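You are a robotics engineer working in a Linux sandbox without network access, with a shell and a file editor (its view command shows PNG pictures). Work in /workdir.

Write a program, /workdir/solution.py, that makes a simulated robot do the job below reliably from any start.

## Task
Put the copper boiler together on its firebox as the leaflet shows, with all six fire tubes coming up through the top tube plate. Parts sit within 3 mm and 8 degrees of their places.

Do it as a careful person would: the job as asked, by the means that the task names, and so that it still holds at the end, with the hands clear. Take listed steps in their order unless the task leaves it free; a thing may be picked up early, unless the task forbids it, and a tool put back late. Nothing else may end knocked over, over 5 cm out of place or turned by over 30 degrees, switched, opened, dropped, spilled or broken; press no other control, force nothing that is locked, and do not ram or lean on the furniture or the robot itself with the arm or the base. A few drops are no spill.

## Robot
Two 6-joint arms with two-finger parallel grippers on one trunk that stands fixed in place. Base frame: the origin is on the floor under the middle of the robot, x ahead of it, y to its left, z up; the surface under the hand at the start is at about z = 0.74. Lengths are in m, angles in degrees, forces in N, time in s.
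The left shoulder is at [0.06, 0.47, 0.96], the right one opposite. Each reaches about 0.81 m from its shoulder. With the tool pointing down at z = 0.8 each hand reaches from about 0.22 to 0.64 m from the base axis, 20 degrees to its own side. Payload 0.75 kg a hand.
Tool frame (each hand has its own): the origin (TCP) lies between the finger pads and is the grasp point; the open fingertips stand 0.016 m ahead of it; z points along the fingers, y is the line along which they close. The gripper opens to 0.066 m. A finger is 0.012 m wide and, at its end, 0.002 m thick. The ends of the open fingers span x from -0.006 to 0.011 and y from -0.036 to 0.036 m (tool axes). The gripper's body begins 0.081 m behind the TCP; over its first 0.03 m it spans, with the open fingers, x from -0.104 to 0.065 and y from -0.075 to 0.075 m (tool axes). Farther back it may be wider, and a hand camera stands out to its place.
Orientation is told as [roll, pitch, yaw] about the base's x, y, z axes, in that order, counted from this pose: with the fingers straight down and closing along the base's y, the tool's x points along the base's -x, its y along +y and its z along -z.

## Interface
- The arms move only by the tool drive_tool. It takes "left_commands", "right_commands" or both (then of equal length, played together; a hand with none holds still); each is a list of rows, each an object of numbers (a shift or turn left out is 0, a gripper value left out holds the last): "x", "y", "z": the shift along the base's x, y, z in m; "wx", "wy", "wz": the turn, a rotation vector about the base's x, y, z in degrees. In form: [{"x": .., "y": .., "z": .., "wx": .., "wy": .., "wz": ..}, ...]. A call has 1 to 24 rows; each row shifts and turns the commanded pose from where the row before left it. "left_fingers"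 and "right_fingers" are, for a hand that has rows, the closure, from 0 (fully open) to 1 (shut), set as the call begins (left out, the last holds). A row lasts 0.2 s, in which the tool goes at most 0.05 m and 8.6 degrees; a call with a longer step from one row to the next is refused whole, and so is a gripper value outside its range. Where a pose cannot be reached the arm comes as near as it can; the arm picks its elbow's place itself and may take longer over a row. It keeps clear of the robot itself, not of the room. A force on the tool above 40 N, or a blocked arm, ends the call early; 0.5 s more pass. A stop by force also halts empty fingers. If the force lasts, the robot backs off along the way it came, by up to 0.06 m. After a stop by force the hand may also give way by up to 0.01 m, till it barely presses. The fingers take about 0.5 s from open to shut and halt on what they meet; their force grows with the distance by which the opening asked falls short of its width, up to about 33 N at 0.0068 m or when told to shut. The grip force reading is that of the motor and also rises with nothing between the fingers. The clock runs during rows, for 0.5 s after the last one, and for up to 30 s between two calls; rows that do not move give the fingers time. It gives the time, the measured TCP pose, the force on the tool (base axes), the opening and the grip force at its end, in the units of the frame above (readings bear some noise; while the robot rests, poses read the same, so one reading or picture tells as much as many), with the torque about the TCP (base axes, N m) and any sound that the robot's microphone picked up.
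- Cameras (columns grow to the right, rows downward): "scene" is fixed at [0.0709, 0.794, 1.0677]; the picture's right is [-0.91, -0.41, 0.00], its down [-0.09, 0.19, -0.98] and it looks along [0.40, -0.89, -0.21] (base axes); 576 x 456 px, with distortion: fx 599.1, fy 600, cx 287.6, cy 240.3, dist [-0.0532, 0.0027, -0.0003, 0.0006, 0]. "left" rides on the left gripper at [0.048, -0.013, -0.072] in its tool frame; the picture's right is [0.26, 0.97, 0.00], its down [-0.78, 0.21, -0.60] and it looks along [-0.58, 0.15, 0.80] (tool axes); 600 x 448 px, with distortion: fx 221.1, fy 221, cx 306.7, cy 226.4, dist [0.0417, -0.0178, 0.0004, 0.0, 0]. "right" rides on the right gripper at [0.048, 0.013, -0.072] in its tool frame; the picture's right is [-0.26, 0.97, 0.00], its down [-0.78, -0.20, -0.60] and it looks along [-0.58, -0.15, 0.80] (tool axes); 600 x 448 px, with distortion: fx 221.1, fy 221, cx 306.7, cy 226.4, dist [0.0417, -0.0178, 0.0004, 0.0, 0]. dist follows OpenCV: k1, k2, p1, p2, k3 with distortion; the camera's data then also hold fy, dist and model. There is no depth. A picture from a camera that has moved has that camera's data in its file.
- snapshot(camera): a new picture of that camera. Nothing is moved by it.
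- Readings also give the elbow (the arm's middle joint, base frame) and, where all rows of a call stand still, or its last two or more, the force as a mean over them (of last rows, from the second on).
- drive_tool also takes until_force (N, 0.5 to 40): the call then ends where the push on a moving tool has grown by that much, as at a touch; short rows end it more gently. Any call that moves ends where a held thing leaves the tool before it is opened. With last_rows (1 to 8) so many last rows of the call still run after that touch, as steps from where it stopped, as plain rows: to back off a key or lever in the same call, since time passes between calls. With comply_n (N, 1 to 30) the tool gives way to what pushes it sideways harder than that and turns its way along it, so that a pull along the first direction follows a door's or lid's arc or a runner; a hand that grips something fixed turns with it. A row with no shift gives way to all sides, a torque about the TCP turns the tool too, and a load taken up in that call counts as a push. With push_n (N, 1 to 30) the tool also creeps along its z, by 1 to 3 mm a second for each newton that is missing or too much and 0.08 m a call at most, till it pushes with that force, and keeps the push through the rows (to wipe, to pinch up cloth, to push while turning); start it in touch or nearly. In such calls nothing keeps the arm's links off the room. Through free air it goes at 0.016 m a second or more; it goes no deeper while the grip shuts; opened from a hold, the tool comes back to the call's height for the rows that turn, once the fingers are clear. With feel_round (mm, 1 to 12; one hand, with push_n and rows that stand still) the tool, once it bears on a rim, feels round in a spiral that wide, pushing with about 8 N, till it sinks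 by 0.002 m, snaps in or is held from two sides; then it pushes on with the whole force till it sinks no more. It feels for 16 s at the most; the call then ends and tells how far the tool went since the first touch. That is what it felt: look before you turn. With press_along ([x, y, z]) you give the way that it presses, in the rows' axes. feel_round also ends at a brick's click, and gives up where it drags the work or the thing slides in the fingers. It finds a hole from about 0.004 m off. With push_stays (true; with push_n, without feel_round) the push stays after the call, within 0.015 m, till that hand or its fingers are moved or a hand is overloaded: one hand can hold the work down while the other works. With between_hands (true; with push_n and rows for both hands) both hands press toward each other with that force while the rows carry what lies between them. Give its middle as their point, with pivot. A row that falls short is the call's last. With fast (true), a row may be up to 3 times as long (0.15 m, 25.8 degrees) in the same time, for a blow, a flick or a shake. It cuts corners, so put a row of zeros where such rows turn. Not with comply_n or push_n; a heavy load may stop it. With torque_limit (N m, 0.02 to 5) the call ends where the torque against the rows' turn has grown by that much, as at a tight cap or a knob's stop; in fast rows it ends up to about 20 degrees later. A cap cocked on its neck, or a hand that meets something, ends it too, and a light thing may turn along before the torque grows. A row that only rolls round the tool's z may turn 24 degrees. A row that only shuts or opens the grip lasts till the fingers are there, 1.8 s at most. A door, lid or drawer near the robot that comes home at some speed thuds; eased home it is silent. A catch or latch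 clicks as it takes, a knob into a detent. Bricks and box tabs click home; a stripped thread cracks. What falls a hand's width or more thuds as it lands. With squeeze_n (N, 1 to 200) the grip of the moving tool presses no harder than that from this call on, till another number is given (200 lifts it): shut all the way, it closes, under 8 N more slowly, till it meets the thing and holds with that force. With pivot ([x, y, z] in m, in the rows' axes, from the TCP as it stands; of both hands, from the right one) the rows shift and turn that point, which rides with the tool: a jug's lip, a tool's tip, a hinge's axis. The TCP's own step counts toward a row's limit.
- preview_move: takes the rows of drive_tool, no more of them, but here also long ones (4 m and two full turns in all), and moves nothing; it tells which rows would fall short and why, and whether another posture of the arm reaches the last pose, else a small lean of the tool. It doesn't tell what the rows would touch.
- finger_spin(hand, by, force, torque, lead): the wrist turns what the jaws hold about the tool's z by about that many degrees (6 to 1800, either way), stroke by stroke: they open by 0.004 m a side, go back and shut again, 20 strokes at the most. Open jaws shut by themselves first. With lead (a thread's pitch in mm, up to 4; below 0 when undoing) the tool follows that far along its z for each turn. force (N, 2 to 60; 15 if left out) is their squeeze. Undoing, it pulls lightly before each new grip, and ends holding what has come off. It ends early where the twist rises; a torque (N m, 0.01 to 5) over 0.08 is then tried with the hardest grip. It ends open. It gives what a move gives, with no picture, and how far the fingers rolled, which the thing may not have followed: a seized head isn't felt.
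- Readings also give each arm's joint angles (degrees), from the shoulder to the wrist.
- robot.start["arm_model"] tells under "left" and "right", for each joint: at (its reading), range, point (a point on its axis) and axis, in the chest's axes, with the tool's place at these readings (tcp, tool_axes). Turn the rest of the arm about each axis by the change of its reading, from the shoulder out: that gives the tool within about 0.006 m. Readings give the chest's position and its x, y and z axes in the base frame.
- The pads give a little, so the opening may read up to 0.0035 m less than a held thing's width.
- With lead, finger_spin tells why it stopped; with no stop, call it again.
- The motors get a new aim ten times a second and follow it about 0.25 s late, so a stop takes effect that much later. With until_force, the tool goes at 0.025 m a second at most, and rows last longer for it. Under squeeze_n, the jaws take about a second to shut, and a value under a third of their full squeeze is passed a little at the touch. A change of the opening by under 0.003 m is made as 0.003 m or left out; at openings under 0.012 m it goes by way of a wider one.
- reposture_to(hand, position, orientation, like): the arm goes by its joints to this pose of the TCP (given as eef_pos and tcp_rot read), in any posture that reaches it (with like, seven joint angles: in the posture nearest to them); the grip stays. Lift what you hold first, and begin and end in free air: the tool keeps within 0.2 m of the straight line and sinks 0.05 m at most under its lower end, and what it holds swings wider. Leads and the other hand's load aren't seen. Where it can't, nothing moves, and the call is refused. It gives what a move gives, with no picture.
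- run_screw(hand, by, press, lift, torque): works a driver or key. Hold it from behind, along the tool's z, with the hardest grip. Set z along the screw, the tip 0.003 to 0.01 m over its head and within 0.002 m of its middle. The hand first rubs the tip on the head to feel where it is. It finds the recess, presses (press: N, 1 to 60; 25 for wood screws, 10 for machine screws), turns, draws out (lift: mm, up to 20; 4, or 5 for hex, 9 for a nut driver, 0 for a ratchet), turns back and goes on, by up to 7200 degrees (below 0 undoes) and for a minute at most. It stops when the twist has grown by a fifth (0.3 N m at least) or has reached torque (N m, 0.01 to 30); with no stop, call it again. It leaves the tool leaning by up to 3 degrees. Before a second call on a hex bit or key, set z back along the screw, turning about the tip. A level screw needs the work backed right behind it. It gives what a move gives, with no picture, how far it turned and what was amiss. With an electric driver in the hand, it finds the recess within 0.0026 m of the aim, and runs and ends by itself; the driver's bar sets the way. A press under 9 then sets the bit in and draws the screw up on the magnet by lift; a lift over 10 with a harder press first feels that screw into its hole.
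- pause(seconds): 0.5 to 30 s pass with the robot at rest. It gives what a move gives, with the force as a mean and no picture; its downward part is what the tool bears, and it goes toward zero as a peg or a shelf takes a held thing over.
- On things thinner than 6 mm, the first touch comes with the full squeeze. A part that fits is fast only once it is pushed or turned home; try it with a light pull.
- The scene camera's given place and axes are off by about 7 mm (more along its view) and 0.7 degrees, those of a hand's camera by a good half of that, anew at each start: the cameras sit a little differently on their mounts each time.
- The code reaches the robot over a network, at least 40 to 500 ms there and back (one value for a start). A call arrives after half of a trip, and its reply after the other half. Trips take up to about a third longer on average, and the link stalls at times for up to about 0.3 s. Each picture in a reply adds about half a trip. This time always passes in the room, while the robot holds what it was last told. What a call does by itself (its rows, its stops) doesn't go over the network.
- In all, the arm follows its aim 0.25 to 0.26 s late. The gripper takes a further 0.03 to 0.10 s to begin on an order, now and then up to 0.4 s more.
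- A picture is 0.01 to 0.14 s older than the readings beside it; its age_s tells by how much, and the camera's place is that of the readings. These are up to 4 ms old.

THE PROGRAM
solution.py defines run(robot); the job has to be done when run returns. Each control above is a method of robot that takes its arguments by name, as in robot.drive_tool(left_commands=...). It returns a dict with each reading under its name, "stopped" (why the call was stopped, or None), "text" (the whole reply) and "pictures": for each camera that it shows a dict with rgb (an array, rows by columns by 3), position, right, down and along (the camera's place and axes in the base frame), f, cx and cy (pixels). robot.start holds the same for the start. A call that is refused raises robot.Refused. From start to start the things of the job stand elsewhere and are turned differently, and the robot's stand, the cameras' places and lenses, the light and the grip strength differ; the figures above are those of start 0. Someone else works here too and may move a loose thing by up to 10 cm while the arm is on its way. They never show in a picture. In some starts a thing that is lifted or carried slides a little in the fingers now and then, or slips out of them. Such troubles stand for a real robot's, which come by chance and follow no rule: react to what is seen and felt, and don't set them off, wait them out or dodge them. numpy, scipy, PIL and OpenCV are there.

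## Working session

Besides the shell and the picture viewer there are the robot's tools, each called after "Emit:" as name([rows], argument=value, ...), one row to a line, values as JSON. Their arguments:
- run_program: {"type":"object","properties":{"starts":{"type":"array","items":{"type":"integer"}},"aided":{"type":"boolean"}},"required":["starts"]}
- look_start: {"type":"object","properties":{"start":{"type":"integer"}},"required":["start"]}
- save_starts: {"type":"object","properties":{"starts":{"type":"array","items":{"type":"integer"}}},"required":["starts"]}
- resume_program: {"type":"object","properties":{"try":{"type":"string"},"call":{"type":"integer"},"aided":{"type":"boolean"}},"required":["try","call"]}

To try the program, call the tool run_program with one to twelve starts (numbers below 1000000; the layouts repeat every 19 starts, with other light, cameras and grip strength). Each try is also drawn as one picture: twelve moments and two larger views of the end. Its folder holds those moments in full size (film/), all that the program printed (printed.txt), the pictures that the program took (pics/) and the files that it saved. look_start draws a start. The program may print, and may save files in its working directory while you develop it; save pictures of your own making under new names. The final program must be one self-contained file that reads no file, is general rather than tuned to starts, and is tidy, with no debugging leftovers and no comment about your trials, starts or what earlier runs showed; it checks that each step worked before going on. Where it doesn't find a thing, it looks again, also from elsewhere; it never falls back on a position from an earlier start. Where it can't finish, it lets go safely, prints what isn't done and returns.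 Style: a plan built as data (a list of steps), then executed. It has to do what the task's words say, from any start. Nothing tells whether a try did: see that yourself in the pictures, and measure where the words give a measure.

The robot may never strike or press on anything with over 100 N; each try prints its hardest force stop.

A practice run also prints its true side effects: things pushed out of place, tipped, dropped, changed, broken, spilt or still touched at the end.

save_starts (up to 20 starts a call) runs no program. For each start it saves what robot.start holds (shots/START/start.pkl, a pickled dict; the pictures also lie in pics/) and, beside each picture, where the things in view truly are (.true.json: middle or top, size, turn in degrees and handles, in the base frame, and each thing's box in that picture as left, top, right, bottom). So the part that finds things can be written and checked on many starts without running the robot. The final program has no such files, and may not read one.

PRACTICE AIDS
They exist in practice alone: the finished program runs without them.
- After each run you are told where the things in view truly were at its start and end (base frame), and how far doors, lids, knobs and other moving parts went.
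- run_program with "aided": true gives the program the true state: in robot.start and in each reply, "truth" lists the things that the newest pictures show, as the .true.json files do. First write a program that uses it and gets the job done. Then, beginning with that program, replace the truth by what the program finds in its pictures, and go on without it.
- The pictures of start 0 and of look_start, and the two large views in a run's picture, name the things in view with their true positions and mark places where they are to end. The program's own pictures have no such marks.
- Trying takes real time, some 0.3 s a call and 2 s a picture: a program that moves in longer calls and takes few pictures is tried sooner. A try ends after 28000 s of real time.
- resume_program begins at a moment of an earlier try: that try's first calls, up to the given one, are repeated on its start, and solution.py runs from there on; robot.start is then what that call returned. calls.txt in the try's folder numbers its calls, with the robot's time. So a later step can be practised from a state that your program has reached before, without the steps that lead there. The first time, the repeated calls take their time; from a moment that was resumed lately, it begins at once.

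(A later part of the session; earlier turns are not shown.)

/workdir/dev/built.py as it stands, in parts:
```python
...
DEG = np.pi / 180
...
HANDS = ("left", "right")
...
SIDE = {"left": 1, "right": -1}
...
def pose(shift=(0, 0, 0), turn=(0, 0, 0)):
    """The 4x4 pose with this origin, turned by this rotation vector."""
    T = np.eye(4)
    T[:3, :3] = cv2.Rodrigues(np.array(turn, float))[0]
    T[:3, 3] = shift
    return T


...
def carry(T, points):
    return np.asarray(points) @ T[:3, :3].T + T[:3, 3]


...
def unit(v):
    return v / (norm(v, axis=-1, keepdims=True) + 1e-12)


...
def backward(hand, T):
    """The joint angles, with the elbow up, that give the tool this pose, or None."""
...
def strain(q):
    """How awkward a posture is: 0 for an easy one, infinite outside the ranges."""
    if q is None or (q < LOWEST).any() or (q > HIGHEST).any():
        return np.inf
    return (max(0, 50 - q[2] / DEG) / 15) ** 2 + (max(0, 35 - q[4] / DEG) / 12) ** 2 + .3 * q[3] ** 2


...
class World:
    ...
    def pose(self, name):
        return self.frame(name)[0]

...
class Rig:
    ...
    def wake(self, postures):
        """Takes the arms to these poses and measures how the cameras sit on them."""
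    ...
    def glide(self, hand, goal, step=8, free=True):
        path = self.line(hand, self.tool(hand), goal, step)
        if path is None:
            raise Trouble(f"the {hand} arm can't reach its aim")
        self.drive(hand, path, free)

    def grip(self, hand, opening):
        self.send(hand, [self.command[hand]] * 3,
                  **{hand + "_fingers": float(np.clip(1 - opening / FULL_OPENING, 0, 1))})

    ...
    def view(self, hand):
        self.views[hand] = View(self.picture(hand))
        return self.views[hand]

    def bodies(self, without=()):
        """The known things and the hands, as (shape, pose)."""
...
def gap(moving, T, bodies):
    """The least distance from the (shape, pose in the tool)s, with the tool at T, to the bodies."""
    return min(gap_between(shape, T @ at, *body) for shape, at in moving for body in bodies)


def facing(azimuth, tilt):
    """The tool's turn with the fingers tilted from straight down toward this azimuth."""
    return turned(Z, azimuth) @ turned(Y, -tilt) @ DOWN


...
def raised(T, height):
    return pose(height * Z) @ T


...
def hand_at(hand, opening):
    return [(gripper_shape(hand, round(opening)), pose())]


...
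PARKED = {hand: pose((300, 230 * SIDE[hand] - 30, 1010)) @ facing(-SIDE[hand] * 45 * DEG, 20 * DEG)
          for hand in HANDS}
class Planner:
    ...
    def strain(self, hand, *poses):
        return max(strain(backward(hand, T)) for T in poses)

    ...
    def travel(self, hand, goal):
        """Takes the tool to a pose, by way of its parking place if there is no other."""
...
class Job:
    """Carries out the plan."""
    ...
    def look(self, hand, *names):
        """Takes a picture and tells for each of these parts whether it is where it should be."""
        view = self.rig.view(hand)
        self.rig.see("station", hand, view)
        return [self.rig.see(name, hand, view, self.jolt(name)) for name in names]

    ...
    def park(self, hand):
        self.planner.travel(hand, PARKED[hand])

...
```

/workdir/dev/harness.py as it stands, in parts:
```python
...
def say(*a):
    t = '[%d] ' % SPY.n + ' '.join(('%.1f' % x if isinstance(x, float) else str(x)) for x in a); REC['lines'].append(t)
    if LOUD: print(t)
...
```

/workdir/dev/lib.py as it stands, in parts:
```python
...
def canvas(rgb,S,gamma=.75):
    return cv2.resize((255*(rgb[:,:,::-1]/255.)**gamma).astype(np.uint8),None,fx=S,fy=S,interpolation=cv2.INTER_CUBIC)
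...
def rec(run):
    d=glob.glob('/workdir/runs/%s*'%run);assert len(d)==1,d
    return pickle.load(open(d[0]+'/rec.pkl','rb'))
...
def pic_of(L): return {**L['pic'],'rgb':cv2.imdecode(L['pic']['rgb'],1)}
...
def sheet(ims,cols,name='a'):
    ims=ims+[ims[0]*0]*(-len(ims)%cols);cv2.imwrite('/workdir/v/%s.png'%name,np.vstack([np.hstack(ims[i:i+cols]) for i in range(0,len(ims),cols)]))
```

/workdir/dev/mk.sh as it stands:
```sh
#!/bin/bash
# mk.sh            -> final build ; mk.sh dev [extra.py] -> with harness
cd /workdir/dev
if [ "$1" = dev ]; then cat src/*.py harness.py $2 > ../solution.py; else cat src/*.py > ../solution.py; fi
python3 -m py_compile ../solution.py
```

```bash
cd /workdir/dev; cat src/8_job.py harness.py x1.py lib.py sh.py
```

```text
# ---------------------------------------------------------------- the job

def about(point, shift, degrees):
    """The covariance of a body's twist when it shifts at, and turns about, this point or frame."""
    A = adjoint(point if np.ndim(point) == 2 else pose(point))
    return A @ np.diag(spread(shift, degrees) ** 2) @ A.T


class Job:
    """Carries out the plan."""

    def __init__(self, robot):
        self.rig = Rig(robot)
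        self.world, self.planner = self.rig.world, Planner(self.rig)
        self.kinds = {}     # of all parts, by name
        self.done = {}      # the step that each fitted part did

    def log(self, *words):
        pass

    # ------------------------------------------------------------ looking

    def jolt(self, name):
        """The covariance of what may have happened to a part unnoticed."""
        kind = self.kinds[name]
        spin = 4 * bool(kind.period)
        if name in self.rig.held.values():
            pads = inv(self.world.local[name]) @ pose(PAD)
            return about(pads, (2, .5, 2), (1, 8, 1)) + about(kind.grip * Z, (0, 0, 4), (0, 0, spin))
        return about(kind.shape.middle, (4, 4, 2), (3, 3, spin))

    def look(self, hand, *names):
        """Takes a picture and tells for each of these parts whether it is where it should be."""
        view = self.rig.view(hand)
        self.rig.see("station", hand, view)
        return [self.rig.see(name, hand, view, self.jolt(name)) for name in names]

    def watch_from(self, hand, viewpoints):
        """Moves a free hand to the first of these (cost, pose)s that it has a way to."""
        for _, T in itertools.islice(viewpoints, 6):
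            try:
                return self.planner.travel(hand, T)
            except Trouble:
                continue
        raise Trouble(f"the {hand} hand finds no place to look from")

    def park(self, hand):
        self.planner.travel(hand, PARKED[hand])

    def calibrate(self):
        """Looks at the firebox from several postures, which shows each arm's flaws."""
        for hand in HANDS:
            for distance, tilt, turn in ((250, 10, 0), (200, 45, 20), (170, 20, -25)):
                target = carry(self.world.pose("station"), 50 * Z)
                self.watch_from(hand, self.planner.viewpoints(
                    hand, target, distance, tilt * DEG, heading(hand, target) + turn * DEG, self.other_hand(hand)))
                view = self.rig.view(hand)
                self.rig.see_fingers(hand, view)
                self.rig.see("station", hand, view)
            self.park(hand)

    def other_hand(self, hand):
        other = OTHER[hand]
        return [(gripper_shape(other, FULL_OPENING), self.rig.tool(other))]

    # ------------------------------------------------------------ taking a part

    def reach(self, hand, goal, tolerance=1.):
        for _ in range(3):
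            if norm(between(self.rig.tool(hand), goal)[0]) < tolerance:
                return
            self.rig.glide(hand, goal)

    def take(self, grasp):
        rig, hand, name = self.rig, grasp.hand, grasp.name
        kind = self.kinds[name]

        def aim():
            return self.world.pose(name) @ grasp.tool

        rig.grip(hand, wide_opening(kind))
        self.planner.travel(hand, raised(backed(aim(), BACK_OFF), 40))
        self.look(hand, name)
        rig.glide(hand, backed(aim(), BACK_OFF))
        if not self.look(hand, name)[0]:
            raise Trouble(f"the {kind.label} is not where it was")
        rig.glide(hand, backed(aim(), 12))
        self.look(hand, name)
        self.reach(hand, aim(), 1.3)
        self.log("at grasp", between(rig.tool(hand), aim())[0])
        rig.grip(hand, 0)
        self.log("opening", rig.opening[hand], rig.reply[hand + "_grip_force"])
        if abs(rig.opening[hand] - kind.width + 1) > 4:
            raise Trouble(f"the {kind.label} is not in the fingers")
        self.hold(hand, name)
        up = self.world.pose(name)[:3, 2] if self.world.pose(name)[2, 2] > .995 else Z
        rig.glide(hand, pose(30 * up) @ rig.tool(hand), 5)

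    def hold(self, hand, name):
        """The pads centre a part between them and set its axis square to their closing."""
        world, kind = self.world, self.kinds[name]
        world.attach(name, hand + " tool")
        world.load_changed(hand, 1. if kind is SHELL else .3)
        self.rig.held[hand], self.rig.weight[hand] = name, kind.weight
        pads = inv(world.local[name]) @ pose(PAD)
        world.loosen(name, about(pads, (.5, 2, .5), (2, 2, 2 * bool(kind.period))))
        T, H = world.relative(name, hand + " tool")
        closing, point = T[1, :3], carry(inv(T), PAD)[2] * Z
        rows = np.array([np.r_[closing, np.cross(point, closing)] / .25,
                         np.r_[0, 0, 0, np.cross(Z, closing)] / (.7 * DEG)])
        misses = -np.array([carry(T, point)[1] / .25, closing[2] / (.7 * DEG)])
        world.correct(rows @ H, np.eye(2), misses)

    # ------------------------------------------------------------ fitting it

    def tool_for(self, hand, step, height):
        """The tool's pose that puts the held part upright over its seat, turned as little as can be."""
        in_hand, station = self.world.local[self.rig.held[hand]], self.world.pose("station")
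        now = inv(station) @ self.rig.tool(hand) @ in_hand if self.turn is None else self.turn
        turn = np.arctan2(now[1, 0] - now[0, 1], now[0, 0] + now[1, 1])
        if step.kind.period:
            turn = step.kind.period * round(turn / step.kind.period)
        return station @ pose((*step.seat[:2], height), turn * Z) @ inv(in_hand)

    def foot(self, name, step):
        """The part's foot from its seat, sideways, and its height, in the kit's frame."""
        return self.world.relative(name, "station")[0][:3, 3] - step.seat * (1, 1, 0)

    def stroke(self, hand, step, depth):
        """Aims with the wrist, which has no play, and dips the part in with the shoulder alone."""
        world, in_hand = self.world, self.world.local[self.rig.held[hand]]
        goal, weight = self.tool_for(hand, step, step.rim) @ in_hand, 1 / spread(.05, 1)
        q, used = world.joints[hand].copy(), [1, 3, 4, 5]
        for _ in range(4):
            part = world.tool_at(hand, q) @ in_hand
            rates = adjoint(pose(-part[:3, 3])) @ forward(hand, q)[1]
            miss = np.concatenate(between(part, goal))
            q[used] += np.linalg.lstsq(rates[:, used] * weight[:, None], miss * weight, rcond=None)[0]
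        path = np.tile(q, (5, 1))
        path[:, 1] = np.r_[world.joints[hand][1],
                           np.linspace(world.joints[hand][1], q[1] - depth / rates[2, 1], 4)]
        self.rig.drive(hand, path, free=False)

    def fit(self, grasp, step):
        rig, hand, name = self.rig, grasp.hand, grasp.name
        watcher = OTHER[hand]
        self.look(hand, name)
        place = self.planner.best_placing(hand, name, step, self.world.local[name])[1]
        if place is None:
            raise Trouble(f"the {step.kind.label} can't be fitted as it is held")
        self.turn = inv(self.world.pose("station")) @ place
        self.planner.travel(hand, self.tool_for(hand, step, step.over))
        self.world.loosen(name, self.jolt(name) / 16)
        self.log("over", self.look(watcher, name), self.look(hand, name), self.foot(name, step))
        for attempt in range(4):
            if attempt == 0 and step.over - step.rim > 40:
                self.reach(hand, self.tool_for(hand, step, step.over - 8), 1.5)
            rig.glide(hand, self.tool_for(hand, step, step.rim + 6), 5)
            self.log("hover", self.foot(name, step), self.look(watcher, name), self.look(hand, name), self.foot(name, step))
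            self.reach(hand, self.tool_for(hand, step, step.rim + 6), 3)
            self.stroke(hand, step, 8)
            self.log("stroke", self.foot(name, step), rig.reply[hand + "_contact_force"])
            self.world.loosen(name, self.jolt(name) / 16)
            self.log("seen", self.look(watcher, name), self.look(hand, name), self.foot(name, step))
            if self.foot(name, step)[2] < step.rim - 2.5:
                break
            rig.glide(hand, raised(rig.tool(hand), 10), free=False)
        else:
            raise Trouble(f"the {step.kind.label} does not go in")
        rig.glide(hand, self.tool_for(hand, step, step.let_go - 1), 3, free=False)
        self.log("deep", self.foot(name, step), rig.reply[hand + "_contact_force"])
        self.let_go(hand, step)

    def let_go(self, hand, step):
        rig, name = self.rig, self.rig.held[hand]
        rig.grip(hand, free_opening(step.kind))
        self.world.attach(name, "station")
        self.world.load_changed(hand, 0)
        rig.held[hand], rig.weight[hand] = None, 0
        T = self.world.local[name]
        turn = np.arctan2(T[1, 0] - T[0, 1], T[0, 0] + T[1, 1])
        self.world.put(name, "station", pose(step.seat, turn * Z), spread((.5, .5, 3), (1, 1, 2 * bool(step.kind.period))))
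        rig.glide(hand, raised(rig.tool(hand), 40), 5)
        self.log("placed", self.look(OTHER[hand], name), self.look(hand, name), self.foot(name, step))
        self.done[name] = step

    def do(self, step):
        names = [name for name, kind in self.kinds.items() if kind is step.kind and name not in self.done]
        grasp = self.planner.best_grasp(names, step)
        hand, watcher = grasp.hand, OTHER[grasp.hand]
        at_seat = grasp.place @ inv(grasp.in_hand)
        self.log("STEP", grasp.name, hand, np.arccos(-at_seat[2, 2]) / DEG)
        tool = self.world.pose(grasp.name) @ grasp.tool
        shape = gripper_shape(hand, wide_opening(step.kind))
        avoid = [(shape, T) for T in (tool, raised(tool, 70), at_seat, raised(at_seat, step.over - step.let_go))]
        target = carry(self.world.pose("station"), (*step.seat[:2], step.rim + 15))
        sideways = np.arctan2(at_seat[1, 2], at_seat[0, 2]) - SIDE[watcher] * np.pi / 2
        hover = raised(grasp.place, step.rim + 8 - step.let_go)
        others = self.rig.bodies(without=[*HANDS, grasp.name]) + [(shape, hover @ inv(grasp.in_hand))]
        avoid += [(step.kind.shape, raised(grasp.place, step.over - step.let_go))]
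        options = self.planner.viewpoints(watcher, target, 180, 35 * DEG, sideways, avoid + self.other_hand(watcher))
        options = [(cost + 12 * self.planner.doubt_after(watcher, T, step.kind, hover, others), T)
                   for cost, T in itertools.islice(options, 25)]
        self.watch_from(watcher, sorted(options, key=lambda option: option[0]))
        rig_open = self.rig.opening[watcher] < 60
        if rig_open:
            self.rig.grip(watcher, FULL_OPENING)
        self.take(grasp)
        self.fit(grasp, step)

    def run(self):
        self.rig.wake(PARKED)
        self.find_all()
        for step in PLAN:
            self.do(step)
        for hand in HANDS:
            self.park(hand)


def run(robot):
    Job(robot).run()


# ================= DEV HARNESS =================
import pickle, copy, traceback, time
np.set_printoptions(precision=1, suppress=True, linewidth=200, sign=' ', floatmode='fixed')
REC = dict(looks=[], moves=[], calls=[], lines=[])
TRUE = {'copper fire tube': TUBE, 'copper boiler shell': SHELL, 'top tube plate': PLATE, 'black smoke hood': HOOD, 'brass topped funnel pipe': FUNNEL}
class Spy:
    def __init__(s, robot): s.r = robot; s.start = robot.start; s.Refused = robot.Refused; s.truth = {}; s.n = 0
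    def __getattr__(s, k):
        def f(**a):
            r = getattr(s.r, k)(**a); s.n += 1
            if r.get('truth'): s.truth = r['truth']
            if k != 'snapshot':
                REC['calls'].append((s.n, k, a, {x: y for x, y in r.items() if x != 'pictures'}))
                for l in r['text'].split('\n'):
                    if any(w in l for w in ('reach', 'stop', 'sound', 'short', 'heard', 'left the', 'clear of')): say('!!', l[:200])
            return r
        return f
def say(*a):
    t = '[%d] ' % SPY.n + ' '.join(('%.1f' % x if isinstance(x, float) else str(x)) for x in a); REC['lines'].append(t)
    if LOUD: print(t)
Job.log = lambda s, *a: say(*a)
_pic = Rig.picture
def picture(s, hand):
    p = _pic(s, hand)
    REC['looks'].append(dict(n=SPY.n, hand=hand, pic={**p, 'rgb': cv2.imencode('.png', p['rgb'])[1]}, world=copy.deepcopy(s.world.__dict__), opening=dict(s.opening), held=dict(s.held), names=list(s.shapes), truth=SPY.truth, seen=[]))
    return p
Rig.picture = picture
_cmp = Rig.compare
def compare(s, name, hand, view, doubt=0):
    m = _cmp(s, name, hand, view, doubt); T = s.world.relative(name, hand + ' camera')[0]
    REC['looks'][-1]['seen'].append((name, m and round(float(m.quality), 2), m and m.count, T @ twisted(m.twist) if m else T, np.ndim(doubt) > 0))
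    return m
Rig.compare = compare
_drive = Rig.drive
def drive(s, hand, path, free=True):
    e = dict(n=SPY.n, hand=hand, q0=s.world.joints[hand].copy(), path=np.array(path), lag=s.lag[hand].copy(), full=usual_lag(hand, path[-1], s.weight[hand]) + s.lag[hand], free=free, held=s.held[hand]); REC['moves'].append(e)
    _drive(s, hand, path, free); e['q1'] = s.world.joints[hand].copy()
Rig.drive = drive
_do = Job.do
def do(s, step):
    st = lambda o, skip: copy.deepcopy({k: v for k, v in o.__dict__.items() if k not in skip})
    REC.setdefault('marks', {})[SPY.n] = dict(step=[i for i, p in enumerate(PLAN) if p is step][0], world=st(s.world, ()), rig=st(s.rig, ('robot', 'world', 'shapes', 'views', 'reply')), kinds={n: k.label for n, k in s.kinds.items()}, names=list(s.rig.shapes), done={n: [i for i, p in enumerate(PLAN) if p is d][0] for n, d in s.done.items()})
    return _do(s, step)
Job.do = do
def restore(job, run, n):
    import glob
    m = pickle.load(open(glob.glob('/workdir/runs/%s*/rec.pkl' % run)[0], 'rb'))['marks'][n]; K = {k.label: k for k in TRUE.values()}; SPY.n = n
    job.world.__dict__.update(m['world']); job.rig.__dict__.update(m['rig']); job.kinds.update({n: K[l] for n, l in m['kinds'].items()})
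    job.rig.shapes.update({n: STATION if n == 'station' else job.kinds[n].shape for n in m['names']}); job.done.update({n: PLAN[i] for n, i in m['done'].items()})
    job.rig.take_in(SPY.pause(seconds=.5))
    for h in HANDS: job.rig.view(h)
    return m['step']
def aided_find(s):
    w = s.world; tr = {}
    for t in list(s.rig.robot.start['truth']) + list(SPY.truth): tr[t['name']] = t
    fb = np.array(tr['boiler firebox']['centre']) * 1000 - 35 * Z
    w.put('station', None, pose(fb), spread((1, 1, 1), (.1, .1, .1))); s.rig.shapes['station'] = STATION
    for h in HANDS:
        v = s.rig.view(h); say('fingers', s.rig.see_fingers(h, v), s.rig.see('station', h, v))
    for i, p in enumerate(RACK_SLOTS):
        n = 'tube%d' % i; w.put(n, 'station', pose(p), spread((.4, .4, .4), (.7, .7, 0))); s.rig.shapes[n] = TUBE.shape; s.kinds[n] = TUBE
    for n, k in TRUE.items():
        if k is not TUBE:
            t = tr[n]; m = n.split()[-1]
            w.put(m, None, pose(np.array(t['centre']) * 1000, Z * t['yaw'] * DEG + Z * 30 * DEG * 0) @ pose(-k.shape.middle), spread(2, (3, 3, 20 * bool(k.period)))); s.rig.shapes[m] = k.shape; s.kinds[m] = k
    s.calibrate()
def run(robot):
    global SPY
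    SPY = Spy(robot); t0 = time.time(); job = Job(SPY)
    try:
        MAIN(job)
    except Exception:
        LOUD or print('\n'.join(REC['lines'][-6:])); print(traceback.format_exc()[-700:])
    finally:
        REC['world'] = job.world.__dict__; print('calls', SPY.n, 'pics', len(REC['looks']), 'time', job.rig.reply.get('time'), 'real %.0f' % (time.time() - t0))
        pickle.dump(REC, open('rec.pkl', 'wb')); open('lines.txt', 'w').write('\n'.join(REC['lines']).replace('np.True_', 'T').replace('np.False_', 'F').replace('True', 'T').replace('False', 'F') + '\n')
LOUD = False
MAIN = Job.run
Job.find_all = aided_find
import glob,pickle,sys,time,os
def load(*skip):
    src=''.join(open(f).read() for f in sorted(glob.glob('/workdir/dev/src/*.py')))
    open('/workdir/dev/built.py','w').write(src)
load()
from built import *
import built
np.set_printoptions(precision=2,suppress=True,linewidth=200,sign=' ',floatmode='fixed')
def camT(p):
    T=np.eye(4);U,_,V=np.linalg.svd(np.array([p['right'],p['down'],p['along']]).T);T[:3,:3]=U@V;T[:3,3]=np.array(p['position'])*1000;return T
def toolT(r,h):
    T=np.eye(4);T[:3,:3]=Rotation.from_euler('xyz',r[h+'_tcp_rot'],degrees=True).as_matrix();T=T@DOWN;T[:3,3]=np.array(r[h+'_eef_pos'])*1000;return T
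def canvas(rgb,S,gamma=.75):
    return cv2.resize((255*(rgb[:,:,::-1]/255.)**gamma).astype(np.uint8),None,fx=S,fy=S,interpolation=cv2.INTER_CUBIC)
def dots(im,view,T,edges,S,col=None):
    if len(edges.points)==0: return
    u,n,_=view.trace(T,edges);off,c=view.nearest_edges(u,n,edges.colours,2)
    for p,o,w in zip(u,off,c):
        cv2.circle(im,tuple(((p+.5)*S*8-4).astype(int)),8,col or ((0,255,0) if w>.3 and abs(o)<1 else (255,0,255)),-1,cv2.LINE_AA,3)
def shade(im,view,bodies,S,step=2):
    g=np.stack(np.meshgrid(np.arange(0,600,step),np.arange(0,448,step)),-1).reshape(-1,2).astype(float)
    P=np.c_[(g-view.centre)/view.focal,np.ones(len(g))]
    for _ in range(15): P[:,:2]+=(g-view.project(P))/view.focal
    t,c=cast(bodies,P);m=cv2.resize((c==COLOURS.index('robot')).reshape(-1,600//step).astype(np.uint8),im.shape[1::-1],interpolation=cv2.INTER_NEAREST)
    cv2.drawContours(im,cv2.findContours(m,cv2.RETR_LIST,cv2.CHAIN_APPROX_NONE)[0],-1,(0,255,255),1)
import copy
def kind_of(n): return TUBE if n.startswith('tube') or n.startswith('fire') else {'shell':SHELL,'plate':PLATE,'hood':HOOD,'pipe':FUNNEL,'funnel':FUNNEL}.get(n.split()[-1] if not n[-1].isdigit() else n.split()[-2])
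def rec(run):
    d=glob.glob('/workdir/runs/%s*'%run);assert len(d)==1,d
    return pickle.load(open(d[0]+'/rec.pkl','rb'))
def rig_at(L):
    class R: start={}
    rig=Rig(R);rig.world.__dict__.update(copy.deepcopy(L['world']));rig.opening=dict(L['opening']);rig.held=dict(L['held'])
    rig.shapes={n:STATION if n=='station' else kind_of(n).shape for n in L['names']}
    return rig
def pic_of(L): return {**L['pic'],'rgb':cv2.imdecode(L['pic']['rgb'],1)}
def show(L,S=3,size=420,pad=14,names=None,full=False):
    rig=rig_at(L);p=pic_of(L);v=View(p);im=canvas(p['rgb'],S);U=[];txt=[]
    last={s[0]:s for s in L['seen']}
    for n,s in last.items():
        if s[1] is None or n not in rig.shapes: continue
        C=inv(rig.world.pose(L['hand']+' camera'))
        if 'station' in last: C=last['station'][3]@inv(rig.world.pose('station'))
        oth=[(sh,C@at) for sh,at in rig.bodies(without=[n,L['hand']])]+[(gripper_shape(L['hand'],round(rig.opening[L['hand']])),inv(rig.world.local[L['hand']+' camera']))]
        e=outline(v,rig.shapes[n],s[3],oth);dots(im,v,s[3],e,S);txt.append('%s %.2f/%d'%(n[:7],s[1],s[2]))
        if n!='station' or len(last)==1: U.append(v.project(carry(s[3],rig.shapes[n].cloud if n!='station' else [[0,0,0],[0,0,120]])))
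    if U and not full:
        U=np.clip(np.vstack(U),0,(600,448));c=(U.min(0)+U.max(0))/2;r=int(max(60,(U.max(0)-U.min(0)).max()/2+pad)*S)
        im=cv2.getRectSubPix(im,(2*r,2*r),tuple(map(float,c*S)))
    im=cv2.resize(im,(size,size*im.shape[0]//im.shape[1]),interpolation=cv2.INTER_AREA)
    im=cv2.copyMakeBorder(im,0,(size*3//4 if full else size)-im.shape[0],0,0,0)
    for i,t in enumerate(['%d %s'%(L['n'],L['hand'])]+txt): cv2.putText(im,t,(3,14+14*i),0,.45,(0,255,255),1,cv2.LINE_AA)
    return im
def sheet(ims,cols,name='a'):
    ims=ims+[ims[0]*0]*(-len(ims)%cols);cv2.imwrite('/workdir/v/%s.png'%name,np.vstack([np.hstack(ims[i:i+cols]) for i in range(0,len(ims),cols)]))
from lib import *
R=rec(sys.argv[1]);a=sys.argv[2:];full='full' in a;ns=[int(x) for x in a if x!='full']
sheet([show(min(R['looks'],key=lambda L:abs(L['n']-n)),size=600 if full else 340,full=full) for n in ns],2 if full else 4)
```

View /workdir/start0/pics/000_scene.png

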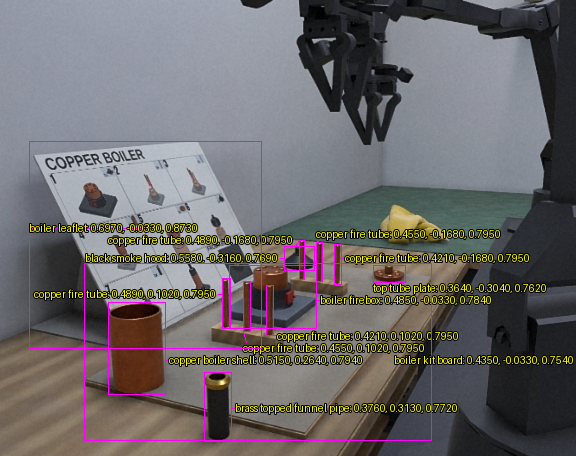

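```bash
cd /workdir; ls runs; ls runs/010_start4 | head; ls shots/0 shots/0/pics; cat shots/11/pics/*scene.true.json | head -c 3000; cat dev/t8.py; cat runs/010_start9/lines.txt | head -80
```

```text
002_start11
003_start0
004_start4
005_start4
005_start9
006_start6
007_start4
008_start4
009_start4
010_start4
010_start9
calls.txt
film
film.png
lines.txt
pics
printed.txt
rec.pkl
solution.py
shots/0:
pics
start.pkl

shots/0/pics:
000_left.json
000_left.png
000_left.true.json
000_right.json
000_right.png
000_right.true.json
000_scene.json
000_scene.png
000_scene.true.json
{"time_s": 0.0, "things": [{"name": "copper fire tube", "centre": [0.371, 0.052, 0.795], "size": [0.009, 0.009, 0.085], "yaw": -90.0, "tilt": 0, "foot_top_z": [0.753, 0.838], "box": [249, 241, 256, 284]}, {"name": "copper fire tube", "centre": [0.371, -0.218, 0.795], "size": [0.009, 0.009, 0.085], "yaw": -90.0, "tilt": 0, "foot_top_z": [0.753, 0.838], "box": [291, 293, 300, 350]}, {"name": "copper fire tube", "centre": [0.405, 0.052, 0.795], "size": [0.009, 0.009, 0.085], "yaw": -90.0, "tilt": 0, "foot_top_z": [0.753, 0.838], "box": [269, 239, 275, 281]}, {"name": "copper fire tube", "centre": [0.405, -0.218, 0.795], "size": [0.009, 0.009, 0.085], "yaw": -90.0, "tilt": 0, "foot_top_z": [0.753, 0.838], "box": [319, 290, 327, 347]}, {"name": "copper fire tube", "centre": [0.439, 0.052, 0.795], "size": [0.009, 0.009, 0.085], "yaw": -90.0, "tilt": 0, "foot_top_z": [0.753, 0.838], "box": [289, 238, 295, 279]}, {"name": "copper fire tube", "centre": [0.439, -0.218, 0.795], "size": [0.009, 0.009, 0.085], "yaw": -90.0, "tilt": 0, "foot_top_z": [0.753, 0.838], "box": [345, 287, 353, 343]}, {"name": "copper boiler shell", "centre": [0.501, 0.218, 0.794], "size": [0.06, 0.06, 0.09], "yaw": 158.0, "tilt": 0, "foot_top_z":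 [0.749, 0.839], "box": [286, 212, 318, 265]}, {"name": "top tube plate", "centre": [0.368, -0.363, 0.762], "size": [0.06, 0.06, 0.026], "yaw": -60.0, "tilt": 0, "foot_top_z": [0.749, 0.775], "box": [301, 399, 362, 441]}, {"name": "black smoke hood", "centre": [0.499, -0.326, 0.769], "size": [0.06, 0.06, 0.04], "yaw": -111.0, "tilt": 0, "foot_top_z": [0.749, 0.789], "box": [406, 353, 463, 404]}, {"name": "brass topped funnel pipe", "centre": [0.333, 0.271, 0.752], "size": [0.027, 0.027, 0.065], "yaw": 11.0, "tilt": 89, "foot_top_z": [0.734, 0.77], "box": [202, 250, 223, 266]}, {"name": "boiler firebox", "centre": [0.435, -0.083, 0.784], "size": [0.12, 0.11, 0.07], "yaw": -90.0, "tilt": 0, "foot_top_z": [0.749, 0.819], "box": [269, 267, 365, 338]}, {"name": "boiler kit board", "centre": [0.385, -0.083, 0.754], "size": [0.64, 0.29, 0.029], "yaw": -90.0, "tilt": 0, "foot_top_z": [0.74, 0.769], "box": [166, 260, 499, 477]}, {"name": "boiler leaflet", "centre": [0.649, -0.099, 0.873], "size": [0.42, 0.193, 0.265], "yaw": -89.0, "tilt": 0, "foot_top_z": [0.74, 1.005], "box": [345, 127, 595, 384]}]}from lib import *
for run in sys.argv[1:]:
    R=rec(run);print(run)
    for m in R['moves']:
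        if 'q1' in m and len(m['path'])==5 and not m['free'] and np.ptp(m['path'][:,0])==0:
            h=m['hand'];line=[l for l in R['lines'] if l.startswith('[%d] stroke'%(m['n']+1))]
            print(m['n'],h[0],m['held'],'d2=%.2f'%((m['path'][-1]-m['q0'])[1]/DEG),'miss',(m['path'][-1]-m['q1'])/DEG,'lag+ %.2f'%(m['lag'][1,1]/DEG),line[0].split('stroke')[1] if line else '')
    for m in R['moves']:
        if 'q1' in m and m['held'] in('shell','plate','hood','pipe') and m['free'] and run.endswith('9'): print(m['n'],m['held'],len(m['path']),'d',(m['path'][-1]-m['q0'])[:3]/DEG,'miss',(m['path'][-1]-m['q1'])/DEG,'lag',m['lag'].mean(0)[1:5]/DEG)
[6] fingers T T
[7] fingers T T
[25] STEP tube5 left 20.0
[34] at grasp [ 0.8  0.4 -0.7]
[35] opening 7.6 32.5
[40] over [T] [T] [  0.2  -1.4 101.7]
[43] hover [-0.7  0.9 73.1] [T] [T] [-0.6  0.7 73.0]
[45] stroke [-0.7  1.3 65.3] [-2.0, 3.3, -3.5]
[47] seen [T] [T] [-0.2  0.3 65.3]
[48] deep [  0.2   0.4  62.7] [1.4, -2.4, 0.1]
[52] placed [T] [T] [  0.0   0.0  54.0]
[52] STEP tube2 right 19.8
[64] at grasp [-0.9 -0.5 -0.4]
[65] opening 7.6 32.9
[70] over [T] [T] [-0.5 -0.9 98.9]
[73] hover [-0.7  0.2 76.5] [T] [T] [ 0.1 -0.1 76.4]
[74] stroke [-0.9 -0.5 63.7] [-0.9, -1.7, -1.6]
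[76] seen [T] [T] [-0.6 -0.4 63.6]
[77] deep [-0.6 -0.1 62.6] [1.9, 0.2, -0.1]
[81] placed [T] [T] [-0.3  0.0 54.3]
[81] STEP tube1 right 19.9
[92] at grasp [ 0.9 -0.1  0.4]
[93] opening 7.6 33.3
[98] over [T] [T] [   2.0    0.4  103.3]
[101] hover [ 0.3 -0.2 77.7] [T] [T] [ 0.6 -1.2 77.4]
[102] stroke [-0.9 -1.4 63.8] [-3.6, -4.6, -2.3]
[104] seen [T] [None] [-0.3 -0.8 63.8]
[105] deep [  0.7   0.4  61.3] [1.4, 2.6, 0.8]
[109] placed [T] [None] [ 0.1 -0.0 53.6]
[109] STEP tube4 left 20.0
[119] at grasp [ 0.7 -0.4 -0.1]
[120] opening 7.6 33.6
[125] over [T] [None] [  0.2   1.4  99.7]
[128] hover [-0.4 -0.3 72.8] [T] [None] [ 0.1 -0.4 72.8]
[130] stroke [  0.0   0.3  68.7] [3.0, -3.9, 1.9]
[132] seen [T] [None] [-0.0  0.4 68.6]
[136] hover [  0.6   0.8  75.5] [T] [None] [  0.5   0.6  75.4]
[137] stroke [-0.1  0.7 68.7] [-0.9, 0.3, 0.0]
[139] seen [T] [None] [  0.1   0.5  68.6]
[143] hover [-1.0  1.8 75.7] [T] [None] [-1.0  1.8 76.8]
[144] stroke [-0.0  0.6 66.0] [0.4, -1.0, 0.1]
[146] seen [T] [None] [  0.3   0.4  65.9]
[147] deep [ 0.7 -0.4 60.5] [5.2, -7.4, 1.3]
[151] placed [T] [None] [ 0.2 -0.1 54.5]
[151] STEP tube0 right 19.7
[163] at grasp [ 0.4  0.1 -0.9]
[164] opening 7.6 32.6
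[170] over [T] [T] [-0.6 -2.3 99.0]
[173] hover [ 0.3 -0.5 75.8] [T] [T] [ 0.8 -0.5 75.8]
[174] stroke [-0.8 -1.4 60.0] [1.5, 1.7, -1.2]
[176] seen [None] [T] [-1.3 -1.7 59.7]
[177] deep [-0.3 -0.6 59.1] [1.8, 2.4, -0.7]
[181] placed [T] [T] [ 0.1 -0.3 54.0]
[181] STEP tube3 left 20.1
[192] at grasp [ 0.1 -0.4  0.7]
[193] opening 7.6 32.9
[201] over [None] [T] [-1.6  1.3 97.6]
[204] hover [-0.1 -0.9 76.2] [T] [T] [-0.0 -1.1 76.0]
[205] stroke [-1.2  1.0 62.6] [3.9, -6.2, 0.5]
[207] seen [None] [T] [-0.9  1.4 62.6]
[208] deep [  0.1   0.7  59.9] [2.5, -4.6, -0.3]
[212] placed [T] [T] [  0.3   0.1  53.4]
[212] STEP shell left 20.1
[223] at grasp [-0.9  0.1  0.6]
[224] opening 59.5 33.2
[231] over [T] [T] [  0.9  -1.7 162.1]
[235] hover [ 2.3 -1.5 81.2] [T] [T] [ 2.4 -1.4 80.5]
[237] stroke [-0.6  0.8 64.4] [0.5, 1.0, -3.9]
[239] seen [T] [T] [-0.2  0.4 64.4]
[240] deep [ 0.3 -1.9 45.0] [4.5, -6.6, -2.4]
[244] placed [T] [T] [ 0.1 -0.2 43.8]
[244] STEP plate right 29.8
[256] at grasp [-0.0  0.1 -1.2]
[257] opening 15.0 33.2
[264] over [T] [T] [ -1.2  -0.4 164.5]
[267] hover [ -1.2   1.6 143.7] [T] [T] [ -1.0   1.3 143.7]
[268] stroke [ -1.5  -0.7 133.2] [-3.5, -4.7, -4.0]
[270] seen [T] [T] [ -1.2  -0.6 133.5]
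[271] deep [ -0.2   0.2 128.7] [-2.2, -3.4, -3.3]
[275] placed [T] [T] [ -0.2   0.2 128.2]
```

```bash
cd /workdir/dev; cat > x3.py <<'EOF'
Job.find_all = aided_find
def MAIN(job):
    rig=job.rig; rig.wake(PARKED); job.find_all(); S=job.world.pose('station')
    for hand,y in (('left',0),('right',-130)):
        for d,tilt in ((130,40),(105,30)):
            target=carry(S,(200,y,190))
            try:
                mount=job.world.local[hand+' camera']; ray=mount[:3,:3]@unit(np.array([0,-.39,1]))
                T=facing(-SIDE[hand]*15*DEG,(tilt+20)*DEG); T[:3,3]=target-carry(T,mount[:3,3]+(d+25)*ray)
                say('gap',gap(hand_at(hand,66),T,rig.bodies(without=HANDS)),strain(backward(hand,T)))
                job.planner.travel(hand,T); rig.view(hand); say('leaf',hand)
            except Trouble as e: say(e)
        job.park(hand)
    # light sideways push on the firebox drum
    hand='left'; rig.grip(hand,0)
    T=S@pose((-10,50,34))@facing(-70*DEG,35*DEG)
    job.planner.travel(hand,raised(T,60)); job.look(hand); rig.glide(hand,T)
    for i in range(4):
        r=rig.robot.drive_tool(left_commands=[dict(y=-.004)]*5); say(r['left_eef_pos'],r['left_contact_force'],r['stopped'])
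    rig.robot.drive_tool(left_commands=[dict(y=.02)]*4+[dict(z=.03)]*3)
LOUD=True
EOF
./mk.sh dev x3.py
```

```text
(no output)
```

Emit:
run_program(starts=[9], aided=true)

```text
start 9: the program ran to its end; ended at 130 s after 49 calls; force stops 1, the hardest at 40 N; side effects: none; picture: runs/011_start9/film.png
truly, at the start (base frame, m): copper fire tube middle [0.321, 0.102, 0.795], turned -90.0 degrees; copper fire tube middle [0.321, -0.168, 0.795], turned -90.0 degrees; copper fire tube middle [0.355, 0.102, 0.795], turned -90.0 degrees; copper fire tube middle [0.355, -0.168, 0.795], turned -90.0 degrees; copper fire tube middle [0.389, 0.102, 0.795], turned -90.0 degrees; copper fire tube middle [0.389, -0.168, 0.795], turned -90.0 degrees; copper boiler shell middle [0.389, 0.275, 0.794], turned 93.0 degrees; top tube plate middle [0.323, -0.297, 0.762], turned 178.0 degrees; black smoke hood middle [0.429, -0.334, 0.769], turned -24.0 degrees; brass topped funnel pipe middle [0.322, 0.243, 0.781], turned -26.0 degrees; boiler firebox middle [0.385, -0.033, 0.784], turned -90.0 degrees; boiler kit board middle [0.335, -0.033, 0.754], turned -90.0 degrees; boiler leaflet middle [0.593, -0.016, 0.873], turned -90.0 degrees
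truly, at the end (base frame, m): copper fire tube middle [0.321, 0.102, 0.795], turned -95.0 degrees; copper fire tube middle [0.321, -0.168, 0.795], turned -90.0 degrees; copper fire tube middle [0.355, -0.168, 0.795], turned -90.0 degrees; copper fire tube middle [0.389, 0.102, 0.795], turned -90.0 degrees; copper fire tube middle [0.389, -0.168, 0.795], turned -90.0 degrees; copper boiler shell middle [0.389, 0.275, 0.794], turned 93.0 degrees; top tube plate middle [0.323, -0.297, 0.762], turned 178.0 degrees; black smoke hood middle [0.429, -0.334, 0.769], turned -24.0 degrees; brass topped funnel pipe middle [0.322, 0.243, 0.781], turned -26.0 degrees; boiler firebox middle [0.39, -0.076, 0.784], turned -96.0 degrees; boiler kit board middle [0.335, -0.033, 0.754], turned -90.0 degrees; boiler leaflet middle [0.593, -0.016, 0.873], turned -90.0 degrees
[6] fingers True True
[7] fingers True True
[25] gap 52.1 0.3
[28] leaf left
[28] gap 23.4 1.4
[30] leaf left
[32] gap 57.5 1.9
[35] leaf right
[35] gap 29.6 0.7
[37] leaf right
[45] !! stops so far: 1, the hardest at 40 N
[45] !! stopped in row 5 (left hand): the force on the tool passed its limit at 40 N (the readings are from after the stop); the commanded pose is now the measured one
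[45] [0.3901, 0.0046, 0.8115] [4.2, -3.2, 0.5] stopped in row 5 (left hand): the force on the tool passed its limit at 40 N (the readings are from after the stop); the commanded pose is now the measured one
[46] !! stops so far: 1, the hardest at 40 N
[46] [0.3979, -0.0035, 0.8162] [-5.6, 19.8, 6.6] None
[47] !! stops so far: 1, the hardest at 40 N
[47] [0.4019, -0.0213, 0.8174] [-5.8, 19.0, 6.8] None
[48] !! stops so far: 1, the hardest at 40 N
[48] [0.4043, -0.0421, 0.8176] [-7.8, 25.0, 9.3] None
[49] !! stops so far: 1, the hardest at 40 N
calls 49 pics 15 time 120.0 real 48
```

```bash
cd /workdir/dev; cat > q.py <<'EOF'
from lib import *
R=rec('011_start9');print([(L['n'],L['hand']) for L in R['looks']])
L={L['n']:L for L in R['looks']}
sheet([canvas(pic_of(L[n])['rgb'],1.5,.9) for n in (30,37)],1)
EOF
python3 q.py
```

```text
[(4, 'left'), (5, 'right'), (6, 'left'), (7, 'right'), (10, 'left'), (12, 'left'), (14, 'left'), (19, 'right'), (21, 'right'), (23, 'right'), (28, 'left'), (30, 'left'), (35, 'right'), (37, 'right'), (43, 'left')]
```

View /workdir/v/a.png

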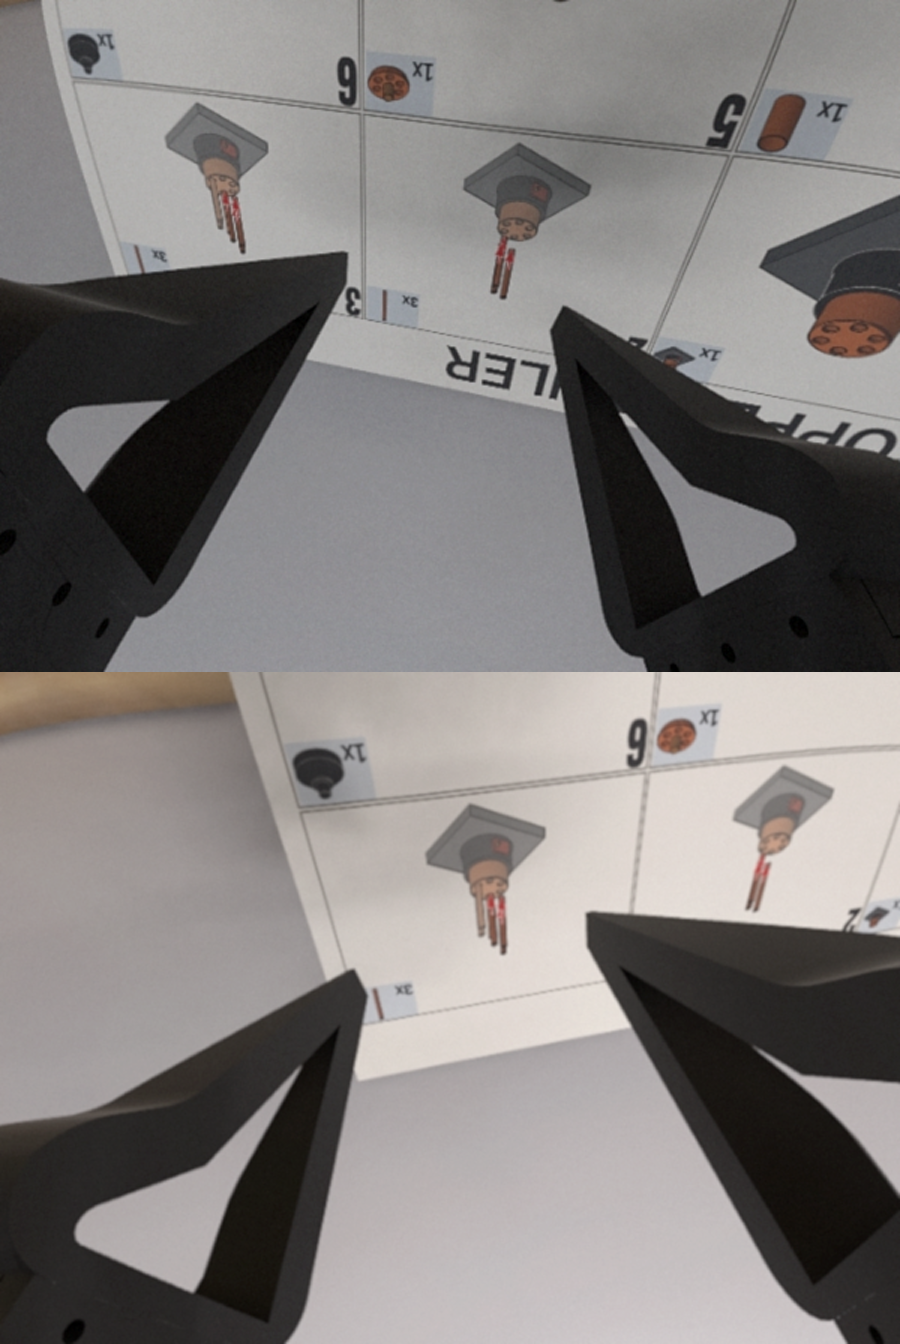

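```bash
cd /workdir/dev; cat > q.py <<'EOF'
from lib import *
R=rec('011_start9')
L={L['n']:L for L in R['looks']}
def crop(n,c,r=62): 
    im=pic_of(L[n])['rgb'];im=cv2.getRectSubPix(im,(2*r,2*r),c);im=(im.astype(float)*230/np.percentile(im,90)).clip(0,255).astype(np.uint8)
    return canvas(im,4,1)[::-1,::-1].copy()
sheet([crop(30,(345,148)),crop(37,(324,138))],2)
EOF
python3 q.py
```

```text
(no output)
```

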